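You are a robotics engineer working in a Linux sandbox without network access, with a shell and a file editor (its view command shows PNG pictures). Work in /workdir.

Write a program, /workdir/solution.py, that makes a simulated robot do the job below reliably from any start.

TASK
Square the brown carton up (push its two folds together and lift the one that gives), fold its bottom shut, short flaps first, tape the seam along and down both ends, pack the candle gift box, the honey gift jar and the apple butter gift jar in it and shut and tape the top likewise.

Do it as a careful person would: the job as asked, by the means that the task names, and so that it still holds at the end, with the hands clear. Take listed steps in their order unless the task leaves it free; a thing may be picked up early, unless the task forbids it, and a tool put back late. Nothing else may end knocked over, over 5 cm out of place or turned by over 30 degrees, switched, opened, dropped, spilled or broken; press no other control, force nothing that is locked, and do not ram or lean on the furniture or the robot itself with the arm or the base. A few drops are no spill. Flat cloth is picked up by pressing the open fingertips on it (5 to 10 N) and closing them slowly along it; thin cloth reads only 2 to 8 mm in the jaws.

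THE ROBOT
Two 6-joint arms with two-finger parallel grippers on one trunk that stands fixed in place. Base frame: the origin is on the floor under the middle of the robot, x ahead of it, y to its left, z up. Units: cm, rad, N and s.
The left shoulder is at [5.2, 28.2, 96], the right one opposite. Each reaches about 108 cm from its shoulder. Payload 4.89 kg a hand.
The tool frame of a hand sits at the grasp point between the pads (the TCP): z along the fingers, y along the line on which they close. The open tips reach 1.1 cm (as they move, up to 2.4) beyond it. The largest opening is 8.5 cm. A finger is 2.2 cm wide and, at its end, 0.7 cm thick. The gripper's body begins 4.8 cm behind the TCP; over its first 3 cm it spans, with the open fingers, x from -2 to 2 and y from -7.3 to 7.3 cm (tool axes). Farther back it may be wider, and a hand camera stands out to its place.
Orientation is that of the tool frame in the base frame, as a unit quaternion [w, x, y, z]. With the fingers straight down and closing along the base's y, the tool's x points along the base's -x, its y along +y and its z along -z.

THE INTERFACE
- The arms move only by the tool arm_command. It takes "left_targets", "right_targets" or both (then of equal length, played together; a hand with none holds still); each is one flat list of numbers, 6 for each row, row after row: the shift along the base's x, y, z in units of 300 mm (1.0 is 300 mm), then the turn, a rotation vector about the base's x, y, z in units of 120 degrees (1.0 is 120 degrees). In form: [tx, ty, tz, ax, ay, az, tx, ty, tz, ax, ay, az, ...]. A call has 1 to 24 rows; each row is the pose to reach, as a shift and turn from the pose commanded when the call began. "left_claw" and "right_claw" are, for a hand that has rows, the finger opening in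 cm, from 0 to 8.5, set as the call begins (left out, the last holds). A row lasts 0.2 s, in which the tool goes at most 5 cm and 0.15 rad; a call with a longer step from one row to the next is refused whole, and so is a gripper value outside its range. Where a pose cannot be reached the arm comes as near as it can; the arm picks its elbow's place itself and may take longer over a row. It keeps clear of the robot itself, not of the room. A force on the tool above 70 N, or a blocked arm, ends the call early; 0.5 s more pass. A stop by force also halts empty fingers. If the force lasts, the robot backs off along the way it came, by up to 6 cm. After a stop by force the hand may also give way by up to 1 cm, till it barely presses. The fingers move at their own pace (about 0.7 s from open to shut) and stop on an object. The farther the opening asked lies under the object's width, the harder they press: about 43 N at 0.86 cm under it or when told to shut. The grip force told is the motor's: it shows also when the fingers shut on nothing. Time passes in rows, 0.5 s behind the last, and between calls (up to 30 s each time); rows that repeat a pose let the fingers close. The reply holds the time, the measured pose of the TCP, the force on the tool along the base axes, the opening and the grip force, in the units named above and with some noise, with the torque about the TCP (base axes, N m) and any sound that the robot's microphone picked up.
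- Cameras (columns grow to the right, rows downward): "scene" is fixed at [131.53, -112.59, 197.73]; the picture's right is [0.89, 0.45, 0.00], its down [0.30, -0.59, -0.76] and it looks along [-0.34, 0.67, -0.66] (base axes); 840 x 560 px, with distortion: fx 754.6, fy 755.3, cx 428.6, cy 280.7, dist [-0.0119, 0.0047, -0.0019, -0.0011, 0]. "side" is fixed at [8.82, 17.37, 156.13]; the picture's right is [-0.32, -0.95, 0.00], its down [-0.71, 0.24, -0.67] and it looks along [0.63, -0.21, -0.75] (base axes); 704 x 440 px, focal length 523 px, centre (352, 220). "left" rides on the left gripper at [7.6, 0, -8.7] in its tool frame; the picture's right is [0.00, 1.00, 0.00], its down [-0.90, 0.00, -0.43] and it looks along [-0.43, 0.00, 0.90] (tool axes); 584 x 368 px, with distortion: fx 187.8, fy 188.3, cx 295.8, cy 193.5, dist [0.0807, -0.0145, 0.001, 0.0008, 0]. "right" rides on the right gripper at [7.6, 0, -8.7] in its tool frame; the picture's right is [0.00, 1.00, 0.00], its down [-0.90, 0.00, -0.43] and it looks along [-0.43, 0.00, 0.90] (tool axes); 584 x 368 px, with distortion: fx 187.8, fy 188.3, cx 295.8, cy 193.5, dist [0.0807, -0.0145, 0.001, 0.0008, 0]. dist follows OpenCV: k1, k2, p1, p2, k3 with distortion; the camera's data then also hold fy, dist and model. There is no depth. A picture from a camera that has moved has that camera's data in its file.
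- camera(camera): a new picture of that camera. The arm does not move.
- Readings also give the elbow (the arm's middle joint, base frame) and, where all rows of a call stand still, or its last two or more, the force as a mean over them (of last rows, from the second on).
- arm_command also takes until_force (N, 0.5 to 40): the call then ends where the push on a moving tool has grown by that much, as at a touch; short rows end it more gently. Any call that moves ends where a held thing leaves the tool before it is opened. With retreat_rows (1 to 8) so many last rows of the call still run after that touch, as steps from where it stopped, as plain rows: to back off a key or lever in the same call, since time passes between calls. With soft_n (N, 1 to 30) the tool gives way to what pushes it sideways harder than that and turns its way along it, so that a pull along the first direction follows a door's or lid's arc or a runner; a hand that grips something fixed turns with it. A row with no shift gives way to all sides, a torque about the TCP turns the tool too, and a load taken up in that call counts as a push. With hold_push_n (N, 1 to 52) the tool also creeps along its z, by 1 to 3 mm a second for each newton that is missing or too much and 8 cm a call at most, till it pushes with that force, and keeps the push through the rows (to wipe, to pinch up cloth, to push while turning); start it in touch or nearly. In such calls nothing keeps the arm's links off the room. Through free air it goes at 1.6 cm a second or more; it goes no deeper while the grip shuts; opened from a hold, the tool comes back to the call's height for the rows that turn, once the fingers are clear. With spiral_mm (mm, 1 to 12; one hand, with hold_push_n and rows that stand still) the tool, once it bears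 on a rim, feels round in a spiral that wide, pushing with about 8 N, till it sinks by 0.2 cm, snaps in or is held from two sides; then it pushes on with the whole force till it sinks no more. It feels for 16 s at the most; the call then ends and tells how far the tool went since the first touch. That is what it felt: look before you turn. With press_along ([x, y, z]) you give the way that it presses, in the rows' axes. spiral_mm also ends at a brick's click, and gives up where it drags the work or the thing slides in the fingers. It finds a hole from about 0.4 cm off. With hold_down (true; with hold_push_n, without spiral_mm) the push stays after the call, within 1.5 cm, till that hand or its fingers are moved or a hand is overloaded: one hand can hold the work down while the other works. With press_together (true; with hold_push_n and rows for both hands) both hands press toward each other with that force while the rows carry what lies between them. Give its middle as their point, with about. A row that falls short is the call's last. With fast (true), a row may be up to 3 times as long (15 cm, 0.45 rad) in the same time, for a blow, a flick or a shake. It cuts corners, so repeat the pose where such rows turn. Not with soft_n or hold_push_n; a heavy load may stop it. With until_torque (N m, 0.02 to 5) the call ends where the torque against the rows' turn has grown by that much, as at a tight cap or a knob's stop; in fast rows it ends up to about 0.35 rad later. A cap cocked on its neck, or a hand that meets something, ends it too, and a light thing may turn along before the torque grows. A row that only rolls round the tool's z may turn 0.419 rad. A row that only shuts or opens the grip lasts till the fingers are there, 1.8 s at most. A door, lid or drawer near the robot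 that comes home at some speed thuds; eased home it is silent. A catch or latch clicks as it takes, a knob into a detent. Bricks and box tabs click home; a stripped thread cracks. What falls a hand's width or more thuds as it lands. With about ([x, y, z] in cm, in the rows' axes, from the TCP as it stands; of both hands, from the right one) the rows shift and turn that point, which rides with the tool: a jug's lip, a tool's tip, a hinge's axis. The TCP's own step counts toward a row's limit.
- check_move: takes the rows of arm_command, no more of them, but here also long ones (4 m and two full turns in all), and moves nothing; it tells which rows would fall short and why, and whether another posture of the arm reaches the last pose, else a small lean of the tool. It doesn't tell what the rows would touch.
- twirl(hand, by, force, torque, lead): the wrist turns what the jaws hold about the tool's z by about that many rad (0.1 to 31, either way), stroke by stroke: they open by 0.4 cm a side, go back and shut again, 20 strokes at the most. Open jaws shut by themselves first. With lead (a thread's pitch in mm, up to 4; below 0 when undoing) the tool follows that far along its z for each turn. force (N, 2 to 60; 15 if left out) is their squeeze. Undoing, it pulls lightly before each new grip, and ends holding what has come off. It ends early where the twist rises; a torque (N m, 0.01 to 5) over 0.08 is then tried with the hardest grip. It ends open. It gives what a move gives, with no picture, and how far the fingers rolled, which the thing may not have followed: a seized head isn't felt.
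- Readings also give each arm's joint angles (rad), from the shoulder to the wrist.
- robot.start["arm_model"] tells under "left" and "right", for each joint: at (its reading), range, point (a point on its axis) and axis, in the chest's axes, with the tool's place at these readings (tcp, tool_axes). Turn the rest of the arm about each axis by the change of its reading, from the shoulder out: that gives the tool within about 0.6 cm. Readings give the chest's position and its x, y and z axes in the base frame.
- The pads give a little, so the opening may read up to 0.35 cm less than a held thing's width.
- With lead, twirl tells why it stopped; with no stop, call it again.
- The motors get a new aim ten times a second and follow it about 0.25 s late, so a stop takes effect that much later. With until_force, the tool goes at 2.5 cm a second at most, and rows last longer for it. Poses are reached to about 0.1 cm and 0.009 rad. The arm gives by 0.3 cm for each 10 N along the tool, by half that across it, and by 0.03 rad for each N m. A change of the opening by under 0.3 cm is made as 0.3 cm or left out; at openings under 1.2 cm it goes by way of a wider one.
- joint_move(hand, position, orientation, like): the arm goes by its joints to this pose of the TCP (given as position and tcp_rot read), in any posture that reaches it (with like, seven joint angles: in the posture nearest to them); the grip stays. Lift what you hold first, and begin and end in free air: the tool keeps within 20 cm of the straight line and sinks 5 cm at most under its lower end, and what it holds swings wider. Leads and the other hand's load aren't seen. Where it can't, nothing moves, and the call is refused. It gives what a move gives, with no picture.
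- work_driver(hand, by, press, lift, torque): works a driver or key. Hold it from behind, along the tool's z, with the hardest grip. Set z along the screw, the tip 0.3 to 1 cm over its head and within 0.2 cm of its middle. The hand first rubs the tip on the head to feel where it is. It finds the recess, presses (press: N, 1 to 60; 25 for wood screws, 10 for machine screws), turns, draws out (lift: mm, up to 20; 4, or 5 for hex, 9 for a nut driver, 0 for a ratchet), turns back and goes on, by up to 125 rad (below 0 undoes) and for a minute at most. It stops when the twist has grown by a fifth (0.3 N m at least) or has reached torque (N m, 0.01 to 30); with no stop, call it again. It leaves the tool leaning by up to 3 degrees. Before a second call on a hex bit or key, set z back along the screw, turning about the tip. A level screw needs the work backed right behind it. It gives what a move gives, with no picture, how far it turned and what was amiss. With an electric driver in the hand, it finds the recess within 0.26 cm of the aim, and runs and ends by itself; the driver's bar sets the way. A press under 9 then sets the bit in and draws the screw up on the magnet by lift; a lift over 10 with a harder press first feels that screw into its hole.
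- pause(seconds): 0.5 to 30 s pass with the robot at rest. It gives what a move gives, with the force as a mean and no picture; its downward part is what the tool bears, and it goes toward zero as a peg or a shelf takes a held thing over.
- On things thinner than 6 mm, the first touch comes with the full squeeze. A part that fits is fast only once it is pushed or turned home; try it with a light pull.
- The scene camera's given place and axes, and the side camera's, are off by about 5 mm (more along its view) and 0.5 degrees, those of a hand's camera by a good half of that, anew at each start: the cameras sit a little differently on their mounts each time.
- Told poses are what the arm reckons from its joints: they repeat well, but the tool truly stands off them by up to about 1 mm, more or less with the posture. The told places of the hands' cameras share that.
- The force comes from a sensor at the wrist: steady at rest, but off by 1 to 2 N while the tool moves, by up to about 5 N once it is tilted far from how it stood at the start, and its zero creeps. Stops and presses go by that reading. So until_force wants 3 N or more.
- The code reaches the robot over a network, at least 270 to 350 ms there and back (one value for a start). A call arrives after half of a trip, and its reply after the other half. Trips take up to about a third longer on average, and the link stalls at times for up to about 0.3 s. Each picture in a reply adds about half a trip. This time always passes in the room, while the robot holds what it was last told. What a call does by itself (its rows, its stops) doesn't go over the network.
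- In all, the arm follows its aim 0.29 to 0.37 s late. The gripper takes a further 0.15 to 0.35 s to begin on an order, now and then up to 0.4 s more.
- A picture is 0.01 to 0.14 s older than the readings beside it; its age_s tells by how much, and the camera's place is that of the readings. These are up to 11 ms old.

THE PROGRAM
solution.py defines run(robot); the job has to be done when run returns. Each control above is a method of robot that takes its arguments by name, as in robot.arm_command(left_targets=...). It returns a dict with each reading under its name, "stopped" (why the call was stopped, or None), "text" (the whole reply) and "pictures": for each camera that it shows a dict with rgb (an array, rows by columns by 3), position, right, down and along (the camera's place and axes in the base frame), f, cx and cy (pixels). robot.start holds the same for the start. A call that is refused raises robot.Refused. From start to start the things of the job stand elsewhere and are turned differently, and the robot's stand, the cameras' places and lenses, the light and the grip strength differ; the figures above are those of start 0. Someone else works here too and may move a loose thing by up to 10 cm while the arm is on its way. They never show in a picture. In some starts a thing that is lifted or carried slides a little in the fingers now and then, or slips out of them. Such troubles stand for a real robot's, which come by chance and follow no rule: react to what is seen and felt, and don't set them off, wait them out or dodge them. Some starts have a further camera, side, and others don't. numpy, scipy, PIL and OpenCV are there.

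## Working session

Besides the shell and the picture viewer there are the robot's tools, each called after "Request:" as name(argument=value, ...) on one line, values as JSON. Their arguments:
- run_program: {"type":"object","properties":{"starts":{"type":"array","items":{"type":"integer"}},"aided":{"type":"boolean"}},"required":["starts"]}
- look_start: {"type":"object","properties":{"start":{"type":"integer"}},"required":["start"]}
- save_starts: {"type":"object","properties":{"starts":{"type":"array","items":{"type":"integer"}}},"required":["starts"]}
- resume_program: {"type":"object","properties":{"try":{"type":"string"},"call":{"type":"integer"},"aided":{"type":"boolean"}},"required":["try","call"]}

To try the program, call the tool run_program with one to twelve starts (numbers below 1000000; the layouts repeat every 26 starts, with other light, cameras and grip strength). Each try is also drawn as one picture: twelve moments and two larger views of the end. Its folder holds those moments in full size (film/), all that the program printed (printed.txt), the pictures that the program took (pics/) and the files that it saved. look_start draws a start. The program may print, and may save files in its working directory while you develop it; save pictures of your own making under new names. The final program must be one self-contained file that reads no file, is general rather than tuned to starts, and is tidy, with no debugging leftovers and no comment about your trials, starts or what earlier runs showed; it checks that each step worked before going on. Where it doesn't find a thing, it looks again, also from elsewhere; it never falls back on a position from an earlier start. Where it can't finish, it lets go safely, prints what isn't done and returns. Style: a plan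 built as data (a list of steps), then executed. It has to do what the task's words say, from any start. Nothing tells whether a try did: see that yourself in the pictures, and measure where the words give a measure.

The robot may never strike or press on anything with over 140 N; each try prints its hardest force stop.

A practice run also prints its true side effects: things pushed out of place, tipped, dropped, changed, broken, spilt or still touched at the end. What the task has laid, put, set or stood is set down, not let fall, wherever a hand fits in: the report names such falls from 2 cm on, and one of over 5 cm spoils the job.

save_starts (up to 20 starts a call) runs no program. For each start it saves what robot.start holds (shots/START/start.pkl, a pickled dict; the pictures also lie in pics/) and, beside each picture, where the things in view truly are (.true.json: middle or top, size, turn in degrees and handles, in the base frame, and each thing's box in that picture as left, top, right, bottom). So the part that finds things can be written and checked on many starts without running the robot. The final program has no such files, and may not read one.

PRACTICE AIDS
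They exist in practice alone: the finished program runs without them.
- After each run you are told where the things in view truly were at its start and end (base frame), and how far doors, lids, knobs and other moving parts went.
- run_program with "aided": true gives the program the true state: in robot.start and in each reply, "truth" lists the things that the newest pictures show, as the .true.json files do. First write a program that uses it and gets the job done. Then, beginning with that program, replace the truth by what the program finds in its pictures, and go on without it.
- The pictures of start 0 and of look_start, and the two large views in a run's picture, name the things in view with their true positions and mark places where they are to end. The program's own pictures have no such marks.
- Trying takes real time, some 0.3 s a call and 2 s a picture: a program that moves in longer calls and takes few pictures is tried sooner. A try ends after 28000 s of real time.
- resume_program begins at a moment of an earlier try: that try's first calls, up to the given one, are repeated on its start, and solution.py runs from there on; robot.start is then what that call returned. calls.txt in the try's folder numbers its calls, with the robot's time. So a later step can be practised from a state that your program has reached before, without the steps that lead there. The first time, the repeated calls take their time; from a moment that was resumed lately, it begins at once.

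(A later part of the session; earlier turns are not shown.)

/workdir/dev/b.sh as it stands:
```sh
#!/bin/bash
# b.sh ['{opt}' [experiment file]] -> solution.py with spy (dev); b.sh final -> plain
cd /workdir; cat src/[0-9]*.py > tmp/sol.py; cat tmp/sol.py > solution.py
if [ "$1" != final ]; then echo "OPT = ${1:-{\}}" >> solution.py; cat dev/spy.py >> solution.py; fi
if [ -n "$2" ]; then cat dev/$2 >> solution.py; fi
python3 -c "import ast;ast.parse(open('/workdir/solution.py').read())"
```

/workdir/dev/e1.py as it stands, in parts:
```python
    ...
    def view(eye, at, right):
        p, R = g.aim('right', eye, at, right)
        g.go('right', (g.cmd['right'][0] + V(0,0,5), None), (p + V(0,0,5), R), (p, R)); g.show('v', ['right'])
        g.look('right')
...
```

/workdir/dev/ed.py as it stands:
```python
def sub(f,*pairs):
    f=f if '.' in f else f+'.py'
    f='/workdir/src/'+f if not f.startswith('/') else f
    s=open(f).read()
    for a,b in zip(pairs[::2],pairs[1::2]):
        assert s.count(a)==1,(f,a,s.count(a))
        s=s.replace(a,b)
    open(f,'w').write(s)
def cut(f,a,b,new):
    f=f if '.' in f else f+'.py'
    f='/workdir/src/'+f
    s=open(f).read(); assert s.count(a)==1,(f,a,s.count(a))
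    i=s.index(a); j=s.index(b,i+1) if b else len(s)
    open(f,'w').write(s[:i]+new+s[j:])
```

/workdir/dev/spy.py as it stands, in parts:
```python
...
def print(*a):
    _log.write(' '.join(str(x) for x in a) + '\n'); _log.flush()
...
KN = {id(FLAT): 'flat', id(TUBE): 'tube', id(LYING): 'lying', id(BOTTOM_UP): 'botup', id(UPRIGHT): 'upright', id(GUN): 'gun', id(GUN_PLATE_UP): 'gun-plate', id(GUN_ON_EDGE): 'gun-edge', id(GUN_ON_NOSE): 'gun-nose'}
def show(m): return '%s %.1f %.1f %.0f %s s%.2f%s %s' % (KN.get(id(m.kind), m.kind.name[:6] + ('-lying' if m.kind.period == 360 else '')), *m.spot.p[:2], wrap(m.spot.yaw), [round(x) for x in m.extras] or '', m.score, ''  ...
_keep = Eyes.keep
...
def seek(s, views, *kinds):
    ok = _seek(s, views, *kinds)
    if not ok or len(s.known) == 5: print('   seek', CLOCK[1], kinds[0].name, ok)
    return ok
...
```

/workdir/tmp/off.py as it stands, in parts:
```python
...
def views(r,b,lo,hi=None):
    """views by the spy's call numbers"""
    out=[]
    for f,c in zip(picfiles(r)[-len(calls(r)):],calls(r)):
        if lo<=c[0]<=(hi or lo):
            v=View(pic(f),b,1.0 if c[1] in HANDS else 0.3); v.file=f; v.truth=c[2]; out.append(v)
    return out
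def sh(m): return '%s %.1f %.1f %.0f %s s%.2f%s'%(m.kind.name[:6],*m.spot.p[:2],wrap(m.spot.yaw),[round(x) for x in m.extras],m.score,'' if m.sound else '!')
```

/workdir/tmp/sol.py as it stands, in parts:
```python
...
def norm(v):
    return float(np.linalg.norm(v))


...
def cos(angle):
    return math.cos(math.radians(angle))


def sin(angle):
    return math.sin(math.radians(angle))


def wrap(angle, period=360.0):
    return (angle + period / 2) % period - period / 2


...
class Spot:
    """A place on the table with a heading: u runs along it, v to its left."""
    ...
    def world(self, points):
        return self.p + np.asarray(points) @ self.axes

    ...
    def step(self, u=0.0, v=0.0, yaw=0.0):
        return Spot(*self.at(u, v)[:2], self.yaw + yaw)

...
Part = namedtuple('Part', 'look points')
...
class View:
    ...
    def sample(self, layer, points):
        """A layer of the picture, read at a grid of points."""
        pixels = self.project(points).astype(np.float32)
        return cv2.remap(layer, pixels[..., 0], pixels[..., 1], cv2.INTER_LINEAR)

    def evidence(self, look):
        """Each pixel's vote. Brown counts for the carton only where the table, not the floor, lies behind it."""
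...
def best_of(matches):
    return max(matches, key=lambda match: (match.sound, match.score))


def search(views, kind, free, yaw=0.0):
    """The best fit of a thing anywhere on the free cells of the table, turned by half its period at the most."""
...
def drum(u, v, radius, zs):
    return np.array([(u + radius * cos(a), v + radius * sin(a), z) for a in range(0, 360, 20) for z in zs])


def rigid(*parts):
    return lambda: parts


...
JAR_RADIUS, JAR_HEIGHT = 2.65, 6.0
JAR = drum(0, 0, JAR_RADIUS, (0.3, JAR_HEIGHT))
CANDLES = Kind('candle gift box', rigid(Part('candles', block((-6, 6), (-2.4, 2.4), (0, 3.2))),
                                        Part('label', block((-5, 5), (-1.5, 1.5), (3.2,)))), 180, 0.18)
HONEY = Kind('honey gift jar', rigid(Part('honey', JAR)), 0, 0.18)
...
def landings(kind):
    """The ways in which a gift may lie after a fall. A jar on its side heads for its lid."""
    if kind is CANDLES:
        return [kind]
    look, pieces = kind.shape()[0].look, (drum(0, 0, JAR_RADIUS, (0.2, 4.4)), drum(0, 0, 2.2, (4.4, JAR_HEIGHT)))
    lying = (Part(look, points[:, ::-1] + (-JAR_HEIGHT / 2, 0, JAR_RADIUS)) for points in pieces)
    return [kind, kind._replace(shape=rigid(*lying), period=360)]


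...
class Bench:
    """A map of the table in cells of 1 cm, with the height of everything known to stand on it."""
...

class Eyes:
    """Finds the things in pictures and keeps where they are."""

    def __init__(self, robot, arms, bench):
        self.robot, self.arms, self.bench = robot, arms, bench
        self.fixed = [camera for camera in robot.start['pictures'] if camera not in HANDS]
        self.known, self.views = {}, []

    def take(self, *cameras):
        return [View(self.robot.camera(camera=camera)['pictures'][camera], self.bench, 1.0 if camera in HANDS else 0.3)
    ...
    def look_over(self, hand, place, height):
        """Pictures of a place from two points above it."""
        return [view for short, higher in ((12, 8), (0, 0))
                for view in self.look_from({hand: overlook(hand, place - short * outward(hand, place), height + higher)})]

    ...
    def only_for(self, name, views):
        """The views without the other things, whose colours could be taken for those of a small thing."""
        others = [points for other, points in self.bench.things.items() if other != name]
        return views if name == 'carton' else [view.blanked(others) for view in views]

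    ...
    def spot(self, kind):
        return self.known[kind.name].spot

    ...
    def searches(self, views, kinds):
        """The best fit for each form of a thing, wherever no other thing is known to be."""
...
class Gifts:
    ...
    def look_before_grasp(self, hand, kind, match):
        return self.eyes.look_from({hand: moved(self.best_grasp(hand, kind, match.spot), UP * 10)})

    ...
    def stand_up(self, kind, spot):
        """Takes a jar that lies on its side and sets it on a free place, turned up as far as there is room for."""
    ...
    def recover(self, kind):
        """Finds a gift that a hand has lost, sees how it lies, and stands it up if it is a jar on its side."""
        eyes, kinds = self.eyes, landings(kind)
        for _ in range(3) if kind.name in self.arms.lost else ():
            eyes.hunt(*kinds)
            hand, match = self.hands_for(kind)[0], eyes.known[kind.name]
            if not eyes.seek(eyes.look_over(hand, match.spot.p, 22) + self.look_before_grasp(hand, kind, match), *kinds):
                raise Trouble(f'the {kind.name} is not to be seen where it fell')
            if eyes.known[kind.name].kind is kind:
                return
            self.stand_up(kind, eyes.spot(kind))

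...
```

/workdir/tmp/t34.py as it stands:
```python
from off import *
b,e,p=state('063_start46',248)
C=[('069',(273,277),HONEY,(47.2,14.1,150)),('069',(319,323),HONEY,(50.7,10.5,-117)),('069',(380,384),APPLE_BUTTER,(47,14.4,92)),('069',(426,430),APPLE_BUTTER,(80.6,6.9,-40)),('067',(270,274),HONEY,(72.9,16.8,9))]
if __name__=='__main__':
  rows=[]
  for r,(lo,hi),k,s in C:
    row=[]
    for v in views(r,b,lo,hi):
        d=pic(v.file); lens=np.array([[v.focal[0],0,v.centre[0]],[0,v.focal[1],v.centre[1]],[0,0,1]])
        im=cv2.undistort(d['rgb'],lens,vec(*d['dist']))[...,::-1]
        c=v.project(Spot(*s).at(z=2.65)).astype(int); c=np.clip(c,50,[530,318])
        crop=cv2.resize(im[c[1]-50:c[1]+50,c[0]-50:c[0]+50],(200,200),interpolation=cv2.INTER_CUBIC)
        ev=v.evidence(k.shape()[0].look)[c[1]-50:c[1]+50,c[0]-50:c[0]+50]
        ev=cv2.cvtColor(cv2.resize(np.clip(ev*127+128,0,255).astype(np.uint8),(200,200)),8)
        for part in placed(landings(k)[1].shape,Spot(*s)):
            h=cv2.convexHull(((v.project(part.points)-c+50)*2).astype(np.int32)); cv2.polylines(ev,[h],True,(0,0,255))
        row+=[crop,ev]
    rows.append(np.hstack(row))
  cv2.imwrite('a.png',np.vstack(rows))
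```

```bash
cd /workdir/dev; python3 - <<'E'
from ed import *
sub('3_sight','''    """The ways in which a gift may lie after a fall. A jar on its side heads for its lid."""
    if kind is CANDLES:
        return [kind]
    look, pieces = kind.shape()[0].look, (drum(0, 0, JAR_RADIUS, (0.2, 4.4)), drum(0, 0, 2.2, (4.4, JAR_HEIGHT)))
    lying = (Part(look, points[:, ::-1] + (-JAR_HEIGHT / 2, 0, JAR_RADIUS)) for points in pieces)
    return [kind, kind._replace(shape=rigid(*lying), period=360)]
''','''    """The ways in which a gift may lie after a fall: a jar also on its side."""
    lying = kind.shape()[0]._replace(points=JAR[:, ::-1] + (-JAR_HEIGHT / 2 - 0.15, 0, JAR_RADIUS))
    return [kind] if kind is CANDLES else [kind, kind._replace(shape=rigid(lying), period=180)]
''')
sub('5_eyes','''class Eyes:
''','''def lid_end(views, kind, spot):
    """A lying jar's spot, heading for its lid, which is darker than honey and lighter than apple butter."""
    band = [[(u, JAR_RADIUS * sin(a), JAR_RADIUS * (1 + cos(a))) for a in range(-40, 41, 10)] for u in (2.0, 2.2, 2.4, 2.6)]

    def light(way):
        return sum(np.percentile(view.sample(view.colours['light'], way.world(band)), 30) for view in views)

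    return (min if kind is HONEY else max)((spot, spot.step(yaw=180)), key=light)


class Eyes:
''')
sub('8a_gifts','''            if not eyes.seek(eyes.look_over(hand, match.spot.p, 22) + self.look_before_grasp(hand, kind, match), *kinds):
''','''            views = eyes.look_over(hand, match.spot.p, 22) + self.look_before_grasp(hand, kind, match)
            if not eyes.seek(views, *kinds):
''','''self.stand_up(kind, eyes.spot(kind))''','''self.stand_up(kind, lid_end(views, kind, eyes.spot(kind)))''')
E
sed -i "s/'-lying' if m.kind.period == 360/'-lying' if 'jar' in m.kind.name and m.kind.period/" spy.py
cd /workdir; dev/b.sh; cd tmp; cat > t36.py <<'E'
from t34 import *
for r,(lo,hi),k,s in C:
    vs=views(r,b,lo,hi)
    ms=e.searches(e.only_for(k.name,vs),landings(k))
    m=best_of(ms); sp=lid_end(vs,k,m.spot)
    band = [[(u, JAR_RADIUS * sin(a), JAR_RADIUS * (1 + cos(a))) for a in range(-40, 41, 10)] for u in (2.0, 2.2, 2.4, 2.6)]
    print(s,[sh(x) for x in ms],round(wrap(sp.yaw)),[[round(float(np.percentile(v.sample(v.colours['light'],w.step(d).world(band)),30))) for v in vs] for d in (0,) for w in (sp,sp.step(yaw=180))],
       [round(wrap(lid_end(vs,k,m.spot.step(d)).yaw)) for d in (-.6,-.4,.4,.6)])
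E
python3 t36.py
```

```text
(47.2, 14.1, 150) ['honey  46.9 14.1 0 [] s29.62', 'honey  47.2 14.2 -30 [] s44.48'] 150 [[81, 79, 75], [115, 116, 125]] [150, 150, 150, 150]
(50.7, 10.5, -117) ['honey  50.4 10.9 0 [] s35.00', 'honey  50.7 10.6 64 [] s54.52'] -116 [[81, 83, 95], [113, 111, 124]] [-116, -116, 64, 64]
(47, 14.4, 92) ['apple  46.6 14.6 0 [] s51.01', 'apple  47.0 14.4 -86 [] s81.30'] 94 [[98, 79, 98], [68, 56, 65]] [94, 94, -86, -86]
(80.6, 6.9, -40) ['apple  80.5 7.1 0 [] s23.66!', 'apple  93.6 12.8 74 [] s-1.91!'] 0 [[96, 83, 70], [70, 67, 70]] [0, 0, 0, 0]
(72.9, 16.8, 9) ['honey  112.4 -29.5 0 [] s10.73', 'honey  111.8 -29.1 28 [] s10.97'] 28 [[0, 0, 0], [4, 0, 0]] [28, 28, 28, 28]
```

```bash
cd /workdir/dev; python3 - <<'E'
from ed import *
cut('5_eyes','''    band = [[(u, JAR_RADIUS''','''    return (min if kind is HONEY''','''    band = [[(u, JAR_RADIUS * sin(a), JAR_RADIUS * (1 + cos(a))) for a in range(-50, 51, 10)] for u in np.arange(1.7, 3.2, 0.2)]

    def light(way):
        lights = np.array([view.sample(view.colours['light'], way.world(band)) for view in views])
        votes = np.array([view.sample(view.evidence(kind.shape()[0].look), way.world(band)) for view in views])
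        return np.average(lights, weights=np.maximum(votes, 1e-6))

''')
E
grep -n -A16 "def lid_end" ../src/5_eyes.py
cd /workdir; dev/b.sh; cd tmp; cat > t36.py <<'E'
from t34 import *
for r,(lo,hi),k,s in C:
    vs=views(r,b,lo,hi)
    free=np.linalg.norm(Bench.CELLS-Spot(*s).p,axis=2)<12
    ms=[search(vs,kk,free) for kk in landings(k)]
    m=best_of(ms); sp=lid_end(vs,k,m.spot)
    band = [[(u, JAR_RADIUS * sin(a), JAR_RADIUS * (1 + cos(a))) for a in range(-50, 51, 10)] for u in np.arange(1.7, 3.2, 0.2)]
    def light(way):
        lights = np.array([view.sample(view.colours['light'], way.world(band)) for view in vs])
        votes = np.array([view.sample(view.evidence(k.shape()[0].look), way.world(band)) for view in vs])
        return round(np.average(lights, weights=np.maximum(votes, 1e-6)))
    print(s,[sh(x) for x in ms],round(wrap(sp.yaw)),
       [(light(sp.step(d)),light(sp.step(d,0,180))) for d in (-.6,-.3,0,.3,.6)])
E
python3 t36.py
```

```text
23:def lid_end(views, kind, spot):
24-    """A lying jar's spot, heading for its lid, which is darker than honey and lighter than apple butter."""
25-    band = [[(u, JAR_RADIUS * sin(a), JAR_RADIUS * (1 + cos(a))) for a in range(-50, 51, 10)] for u in np.arange(1.7, 3.2, 0.2)]
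26-
27-    def light(way):
28-        lights = np.array([view.sample(view.colours['light'], way.world(band)) for view in views])
29-        votes = np.array([view.sample(view.evidence(kind.shape()[0].look), way.world(band)) for view in views])
30-        return np.average(lights, weights=np.maximum(votes, 1e-6))
31-
32-    return (min if kind is HONEY else max)((spot, spot.step(yaw=180)), key=light)
33-
34-
35-class Eyes:
36-    """Finds the things in pictures and keeps where they are."""
37-
38-    def __init__(self, robot, arms, bench):
39-        self.robot, self.arms, self.bench = robot, arms, bench
(47.2, 14.1, 150) ['honey  46.9 14.1 0 [] s29.62', 'honey  47.2 14.2 -30 [] s44.48'] 150 [(121, 134), (115, 134), (110, 130), (105, 128), (103, 125)]
(50.7, 10.5, -117) ['honey  50.4 10.9 0 [] s35.00', 'honey  50.7 10.6 64 [] s54.52'] -116 [(124, 118), (120, 120), (117, 120), (117, 120), (118, 122)]
(47, 14.4, 92) ['apple  46.6 14.6 0 [] s51.01', 'apple  47.0 14.4 -86 [] s81.30'] 94 [(82, 71), (90, 69), (96, 68), (103, 67), (103, 65)]
(80.6, 6.9, -40) ['apple  80.4 7.1 0 [] s24.15', 'apple  80.7 6.9 138 [] s44.60'] -42 [(95, 65), (102, 65), (108, 66), (116, 67), (121, 68)]
(72.9, 16.8, 9) ['honey  72.6 16.9 0 [] s37.11', 'honey  72.9 16.8 9 [] s49.88'] 9 [(86, 114), (81, 114), (74, 113), (73, 110), (75, 105)]
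```

```bash
cd /workdir/tmp; cat > t36.py <<'E'
from t34 import *
for r,(lo,hi),k,s in C:
    vs=views(r,b,lo,hi)
    sp=Spot(*s)
    free=np.linalg.norm(Bench.CELLS-Spot(*s).p,axis=2)<12
    m=search(vs,landings(k)[1],free); sp=m.spot if abs(wrap(m.spot.yaw-s[2]))<90 else m.spot.step(yaw=180)
    for lo_,q in ((1.7,30),(1.9,30),(1.9,40),(1.9,50)):
      band = [[(u, JAR_RADIUS * sin(a), JAR_RADIUS * (1 + cos(a))) for a in range(-50, 51, 10)] for u in np.arange(lo_, 3.0, 0.2)]
      def light(way):
        lights = np.array([view.sample(view.colours['light'], way.world(band)) for view in vs])
        votes = np.array([view.sample(view.evidence(k.shape()[0].look), way.world(band)) for view in vs])
        return round(np.percentile(lights[votes>0.5],q))
      print(k.name[:5],lo_,q,[(light(sp.step(d)),light(sp.step(d,0,180))) for d in (-.6,-.3,0,.3,.6)])
E
python3 t36.py
```

```text
honey 1.7 30 [(102, 120), (89, 120), (79, 115), (78, 111), (75, 108)]
honey 1.9 30 [(99, 121), (83, 123), (76, 118), (76, 113), (77, 108)]
honey 1.9 40 [(110, 125), (100, 126), (81, 121), (81, 117), (80, 111)]
honey 1.9 50 [(121, 129), (110, 130), (99, 125), (93, 120), (85, 115)]
honey 1.7 30 [(107, 111), (93, 111), (86, 112), (82, 113), (80, 113)]
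honey 1.9 30 [(104, 111), (87, 111), (84, 113), (81, 113), (81, 113)]
honey 1.9 40 [(113, 112), (100, 113), (89, 115), (86, 115), (86, 115)]
honey 1.9 50 [(121, 115), (115, 117), (96, 119), (90, 119), (91, 119)]
apple 1.7 30 [(58, 64), (67, 63), (85, 61), (92, 61), (94, 60)]
apple 1.9 30 [(59, 65), (75, 64), (93, 62), (94, 61), (92, 60)]
apple 1.9 40 [(68, 67), (87, 66), (95, 64), (95, 62), (95, 61)]
apple 1.9 50 [(74, 70), (94, 68), (99, 65), (99, 64), (99, 62)]
apple 1.7 30 [(74, 61), (82, 61), (91, 62), (101, 61), (106, 62)]
apple 1.9 30 [(75, 61), (88, 60), (97, 62), (104, 61), (111, 62)]
apple 1.9 40 [(81, 63), (95, 62), (102, 63), (109, 63), (113, 63)]
apple 1.9 50 [(88, 64), (101, 63), (109, 65), (114, 65), (125, 66)]
honey 1.7 30 [(68, 105), (62, 104), (60, 97), (59, 92), (60, 89)]
honey 1.9 30 [(65, 106), (61, 105), (59, 101), (60, 93), (59, 90)]
honey 1.9 40 [(72, 108), (63, 109), (61, 106), (62, 97), (60, 91)]
honey 1.9 50 [(81, 111), (67, 116), (64, 112), (64, 106), (64, 96)]
```

```bash
cd /workdir/dev; python3 - <<'E'
from ed import *
sub('5_eyes','np.arange(1.7, 3.2, 0.2)]','np.arange(1.9, 3, 0.2)]',
'return np.average(lights, weights=np.maximum(votes, 1e-6))','return np.percentile(lights[votes >= min(votes.max(), 0.5)], 35)')
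E
cd /workdir; dev/b.sh "{'resume':('063_start46',248),'drops':[(1,(48,14,-30)),(1,(50,12,60)),(1,None),(2,(48,14,-90)),(2,(82,6,-40)),(2,None),(0,0.3),(0,None)]}" x3.py; cat dev/s.sh dev/lg.sh dev/p.sh dev/f.sh; grep -n "248\|249" runs/063_start46/calls.txt | head -3
```

```text
#!/bin/bash
/workdir/dev/lg.sh $1 '^[^ =]|!!|force|seek|do |hold.*False' | grep -v "seek 10 " | grep -v "seek.*True" | cut -c1-${2:-130} | sed -e 's/The carton is packed and taped./OK/; s/the apple butter gift jar/AB/g; s/the honey gift jar/HO/g; s/the candle gift box/CA/g; s/has slipped from the/slip/; s/is no longer under the hand/moved/' | awk '/^##/{printf "\n%s ",$2; next}{printf "| %s ",$0}' | sed -e 's/  */ /g'; echo
#!/bin/bash
# lg.sh [n] [grep pattern]: logs of the newest n runs
for d in $(ls -d /workdir/runs/*/ | tail -${1:-1}); do echo "## $(basename $d)"; grep -E "${2:-.}" $d/log.txt | cut -c1-200; done
#!/bin/bash
# p.sh run fromcall tocall [scale cols]: pictures by the spy's call numbers -> tmp/a.png
cd /workdir/tmp; python3 t6.py "$@"
#!/bin/bash
# f.sh run from to
d=$(ls -d /workdir/runs/${1/last/}*/ | tail -1)
awk -v a=$2 -v b=$3 '$1>=a && $1<=b' $d/forces.txt | sed -e 's/  */ /g' -e 's/\[ /[/g' -e 's/stopped in row/STOP/' -e 's/_run_code\.//' | cut -c1-${4:-150}
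104:104 249.6 s arm_command
248:248 637.5 s arm_command
249:249 641.6 s arm_command
```

Request:
resume_program(try="063_start46", call=248, aided=true)

```text
start 46: the program ran to its end; ended at 1206 s after 255 calls; force stops 0; side effects: gift candles was dropped, not set down; candle gift box was let fall 19 cm into its place; picture: runs/070_start46/film.png
truly, at the start (base frame, cm): brown carton middle [76.7, -18.7, 74.2], turned -45.0 degrees; candle gift box middle [64.8, 11.7, 75.6], turned 151.0 degrees; brown carton inside top [73.2, -22.2, 81.8], turned -45.0 degrees; honey gift jar middle [75.9, 4.7, 77.0], turned 125.0 degrees; apple butter gift jar middle [63.5, -0.8, 77.0], turned 89.0 degrees; brown carton left bottom flap middle [67.9, -22.6, 74.8], turned to 0.0 degrees (shut 90.0, open 0.0); brown carton front bottom flap middle [70.1, -25.4, 74.2], turned to 0.0 degrees (shut 90.0, open 0.0); brown carton back bottom flap middle [80.7, -36.0, 75.1], turned to 0.0 degrees (shut 90.0, open 0.0); brown carton left wall middle [74.2, -16.3, 74.8], turned to 2.0 degrees (shut 90.0, open 0.0); brown carton right bottom flap middle [83.4, -38.2, 74.4], turned to -0.0 degrees (shut 90.0, open 0.0); brown carton back wall middle [87.3, -29.3, 75.1], turned to 178.0 degrees (shut 90.0, open 0.0)
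truly, at the end (base frame, cm): brown carton middle [69.8, -5.0, 79.7], turned -45.0 degrees; candle gift box middle [58.2, 22.0, 75.6], turned -180.0 degrees; honey gift jar middle [38.3, 11.9, 77.0], turned -159.0 degrees; apple butter gift jar middle [82.2, 9.8, 77.0], turned -109.0 degrees; brown carton left top flap middle [56.6, -2.6, 88.7], turned to 0.4 degrees (shut 90.0, open 0.0); brown carton left wall middle [56.6, -2.6, 79.7], turned to 88.6 degrees (shut 90.0, open 0.0); brown carton front top flap middle [71.7, -3.2, 88.1], turned to -43.6 degrees (shut 90.0, open 0.0); brown carton left bottom flap middle [59.4, -5.3, 74.6], turned to 89.9 degrees (shut 90.0, open 0.0); brown carton back top flap middle [57.3, -17.9, 88.1], turned to -43.4 degrees (shut 90.0, open 0.0); brown carton front bottom flap middle [67.1, -7.7, 74.2], turned to 90.2 degrees (shut 90.0, open 0.0); brown carton right top flap middle [72.3, -18.5, 88.7], turned to -0.0 degrees (shut 90.0, open 0.0); brown carton back bottom flap middle [61.8, -13.4, 74.2], turned to 90.2 degrees (shut 90.0, open 0.0); brown carton back wall middle [59.1, -16.1, 79.7], turned to 91.4 degrees (shut 90.0, open 0.0); brown carton right wall middle [72.3, -18.5, 79.7], turned to 88.6 degrees (shut 90.0, open 0.0); brown carton right bottom flap middle [69.6, -15.9, 74.6], turned to 90.4 degrees (shut 90.0, open 0.0)
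truly, parts that move: brown carton left bottom flap turns from 90 (shut) to 0 (open) degrees: 0 at the start, 0 to 89.9 on the way, 89.9 at the end; brown carton front bottom flap turns from 90 (shut) to 0 (open) degrees: 0 at the start, 0 to 90.2 on the way, 90.2 at the end; brown carton back bottom flap turns from 90 (shut) to 0 (open) degrees: 0 at the start, 0 to 90.2 on the way, 90.2 at the end; brown carton left wall turns from 90 (shut) to 0 (open) degrees: 2 at the start, 2 to 88.6 on the way, 88.6 at the end; brown carton right bottom flap turns from 90 (shut) to 0 (open) degrees: -0 at the start, -0 to 90.4 on the way, 90.4 at the end; brown carton back wall turns from 90 (shut) to 0 (open) degrees: 178 at the start, 91.4 to 178 on the way, 91.4 at the end; brown carton front top flap turns from 90 (shut) to 0 (open) degrees: -43.6 at the start, -43.6 to -43.6 on the way, -43.6 at the end; brown carton back top flap turns from 90 (shut) to 0 (open) degrees: -43.4 at the start, -43.4 to -43.4 on the way, -43.4 at the end
```

```bash
cd /workdir; dev/lg.sh 1 | grep -v "^==" | cut -c1-110 | tail -70
```

```text
## 070_start46
   see 251 honey  81.8 9.8 0  s23.30 err 0.5 0.2 0 tilt 0
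-- taken 258 t 658 next 1 (48, 14, -30)
   LAID 265
trouble: dropped
   see 271 honey -lying 47.3 13.9 -30  s26.34 err -0.0 0.4 90 tilt 90
   seek 271 honey gift jar True
   see 277 honey -lying 47.3 14.0 -29  s44.94 err 0.0 0.3 89 tilt 90
   seek 277 honey gift jar True
   see 292 honey  37.6 11.8 0  s39.21 err 0.4 0.1 0 tilt 0
   seek 292 honey gift jar True
   see 298 honey  37.6 11.8 0  s73.87 err 0.4 0.1 0 tilt 0
   seek 298 honey gift jar True
   see 301 honey  37.6 11.8 0  s23.16 err 0.4 0.1 0 tilt 0
-- taken 308 t 781 next 1 (50, 12, 60)
   LAID 312
trouble: dropped
   see 317 honey -lying 50.7 10.6 62  s26.41 err 0.2 -0.2 -88 tilt 90
   seek 317 honey gift jar True
   see 323 honey -lying 50.7 10.7 64  s55.08 err 0.1 -0.3 90 tilt 90
   seek 323 honey gift jar True
   see 338 honey  37.6 11.8 0  s37.86 err 0.4 0.2 0 tilt 0
   seek 338 honey gift jar True
   see 344 honey  37.6 11.9 0  s69.30 err 0.4 0.1 0 tilt 0
   seek 344 honey gift jar True
   see 347 honey  37.5 11.8 0  s22.72 err 0.5 0.2 0 tilt 0
-- taken 354 t 887 next 1 None
   see 361 apple  73.9 19.7 0  s28.32 err 0.2 0.3 0 tilt 0
-- taken 368 t 912 next 2 (48, 14, -90)
   LAID 372
trouble: dropped
   see 378 apple -lying 47.0 14.5 -86  s52.18 err 0.0 0.3 -90 tilt 90
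   seek 378 apple butter gift jar True
   see 384 apple -lying 47.0 14.4 -86  s81.21 err -0.0 0.3 -90 tilt 90
   seek 384 apple butter gift jar True
   see 398 apple  59.9 33.9 0  s53.78 err 0.2 0.3 0 tilt 0
   seek 398 apple butter gift jar True
   see 404 apple  59.8 33.9 0  s83.61 err 0.3 0.3 0 tilt 0
   seek 404 apple butter gift jar True
   see 407 apple  59.8 33.9 0  s27.70 err 0.3 0.3 0 tilt 0
-- taken 414 t 1019 next 2 (82, 6, -40)
   LAID 419
trouble: dropped
   see 424 apple -lying 80.7 5.8 -36  s32.90 err 0.3 0.4 90 tilt 90
   seek 424 apple butter gift jar True
   see 430 apple -lying 80.7 5.9 -37  s51.99 err 0.4 0.3 -89 tilt 90
   seek 430 apple butter gift jar True
   see 446 apple  81.4 10.1 0  s53.93 err 0.3 0.3 0 tilt 0
   seek 446 apple butter gift jar True
   see 452 apple  81.4 10.2 0  s83.42 err 0.3 0.2 0 tilt 0
   seek 452 apple butter gift jar True
   see 455 apple  81.3 10.2 0  s27.50 err 0.4 0.2 0 tilt 0
-- taken 462 t 1135 next 2 None
   see 469 candle 57.9 21.8 -0  s38.42 err 0.3 0.3 0 tilt 0
-- taken 476 t 1160 next 0 0.3
   !! 478 set_down.travel ['heard: thud']
   DROP 478 [-25.  20.  29.]
trouble: dropped
   see 483 candle 59.1 21.2 -4  s100.67 err 0.3 0.2 0 tilt 0
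   seek 483 candle gift box True
   see 489 candle 59.1 21.2 -3  s107.13 err 0.3 0.2 0 tilt 0
   seek 489 candle gift box True
   see 492 candle 59.1 21.2 -4  s57.34 err 0.3 0.2 0 tilt 0
-- taken 499 t 1198 next 0 None
Not done: pack the candle gift box; pack the honey gift jar; pack the apple butter gift jar; fold the short to
```

```bash
cd /workdir; for d in runs/06[23]_*; do echo -n "$(basename $d):$(ls $d/pics | grep -c side) "; done; echo; dev/b.sh; ls shots | tr '\n' ' '; for d in shots/*; do echo -n "$(basename $d):$(ls $d/pics | grep -c side.png) "; done
```

```text
062_start26:10 062_start27:6 062_start28:6 062_start29:6 062_start30:12 062_start31:6 062_start32:6 062_start33:6 062_start34:8 062_start35:6 062_start36:8 062_start37:10 063_start30:6 063_start36:8 063_start38:6 063_start39:6 063_start40:6 063_start41:8 063_start42:6 063_start43:6 063_start44:42 063_start45:8 063_start46:6 063_start47:6 
0 1 10 11 12 13 14 15 16 17 18 19 2 20 21 22 23 24 25 3 4 5 6 7 8 9 0:1 1:1 10:1 11:1 12:1 13:1 14:1 15:1 16:1 17:1 18:1 19:1 2:1 20:1 21:1 22:1 23:1 24:1 25:1 3:1 4:1 5:1 6:1 7:1 8:1 9:1 
```

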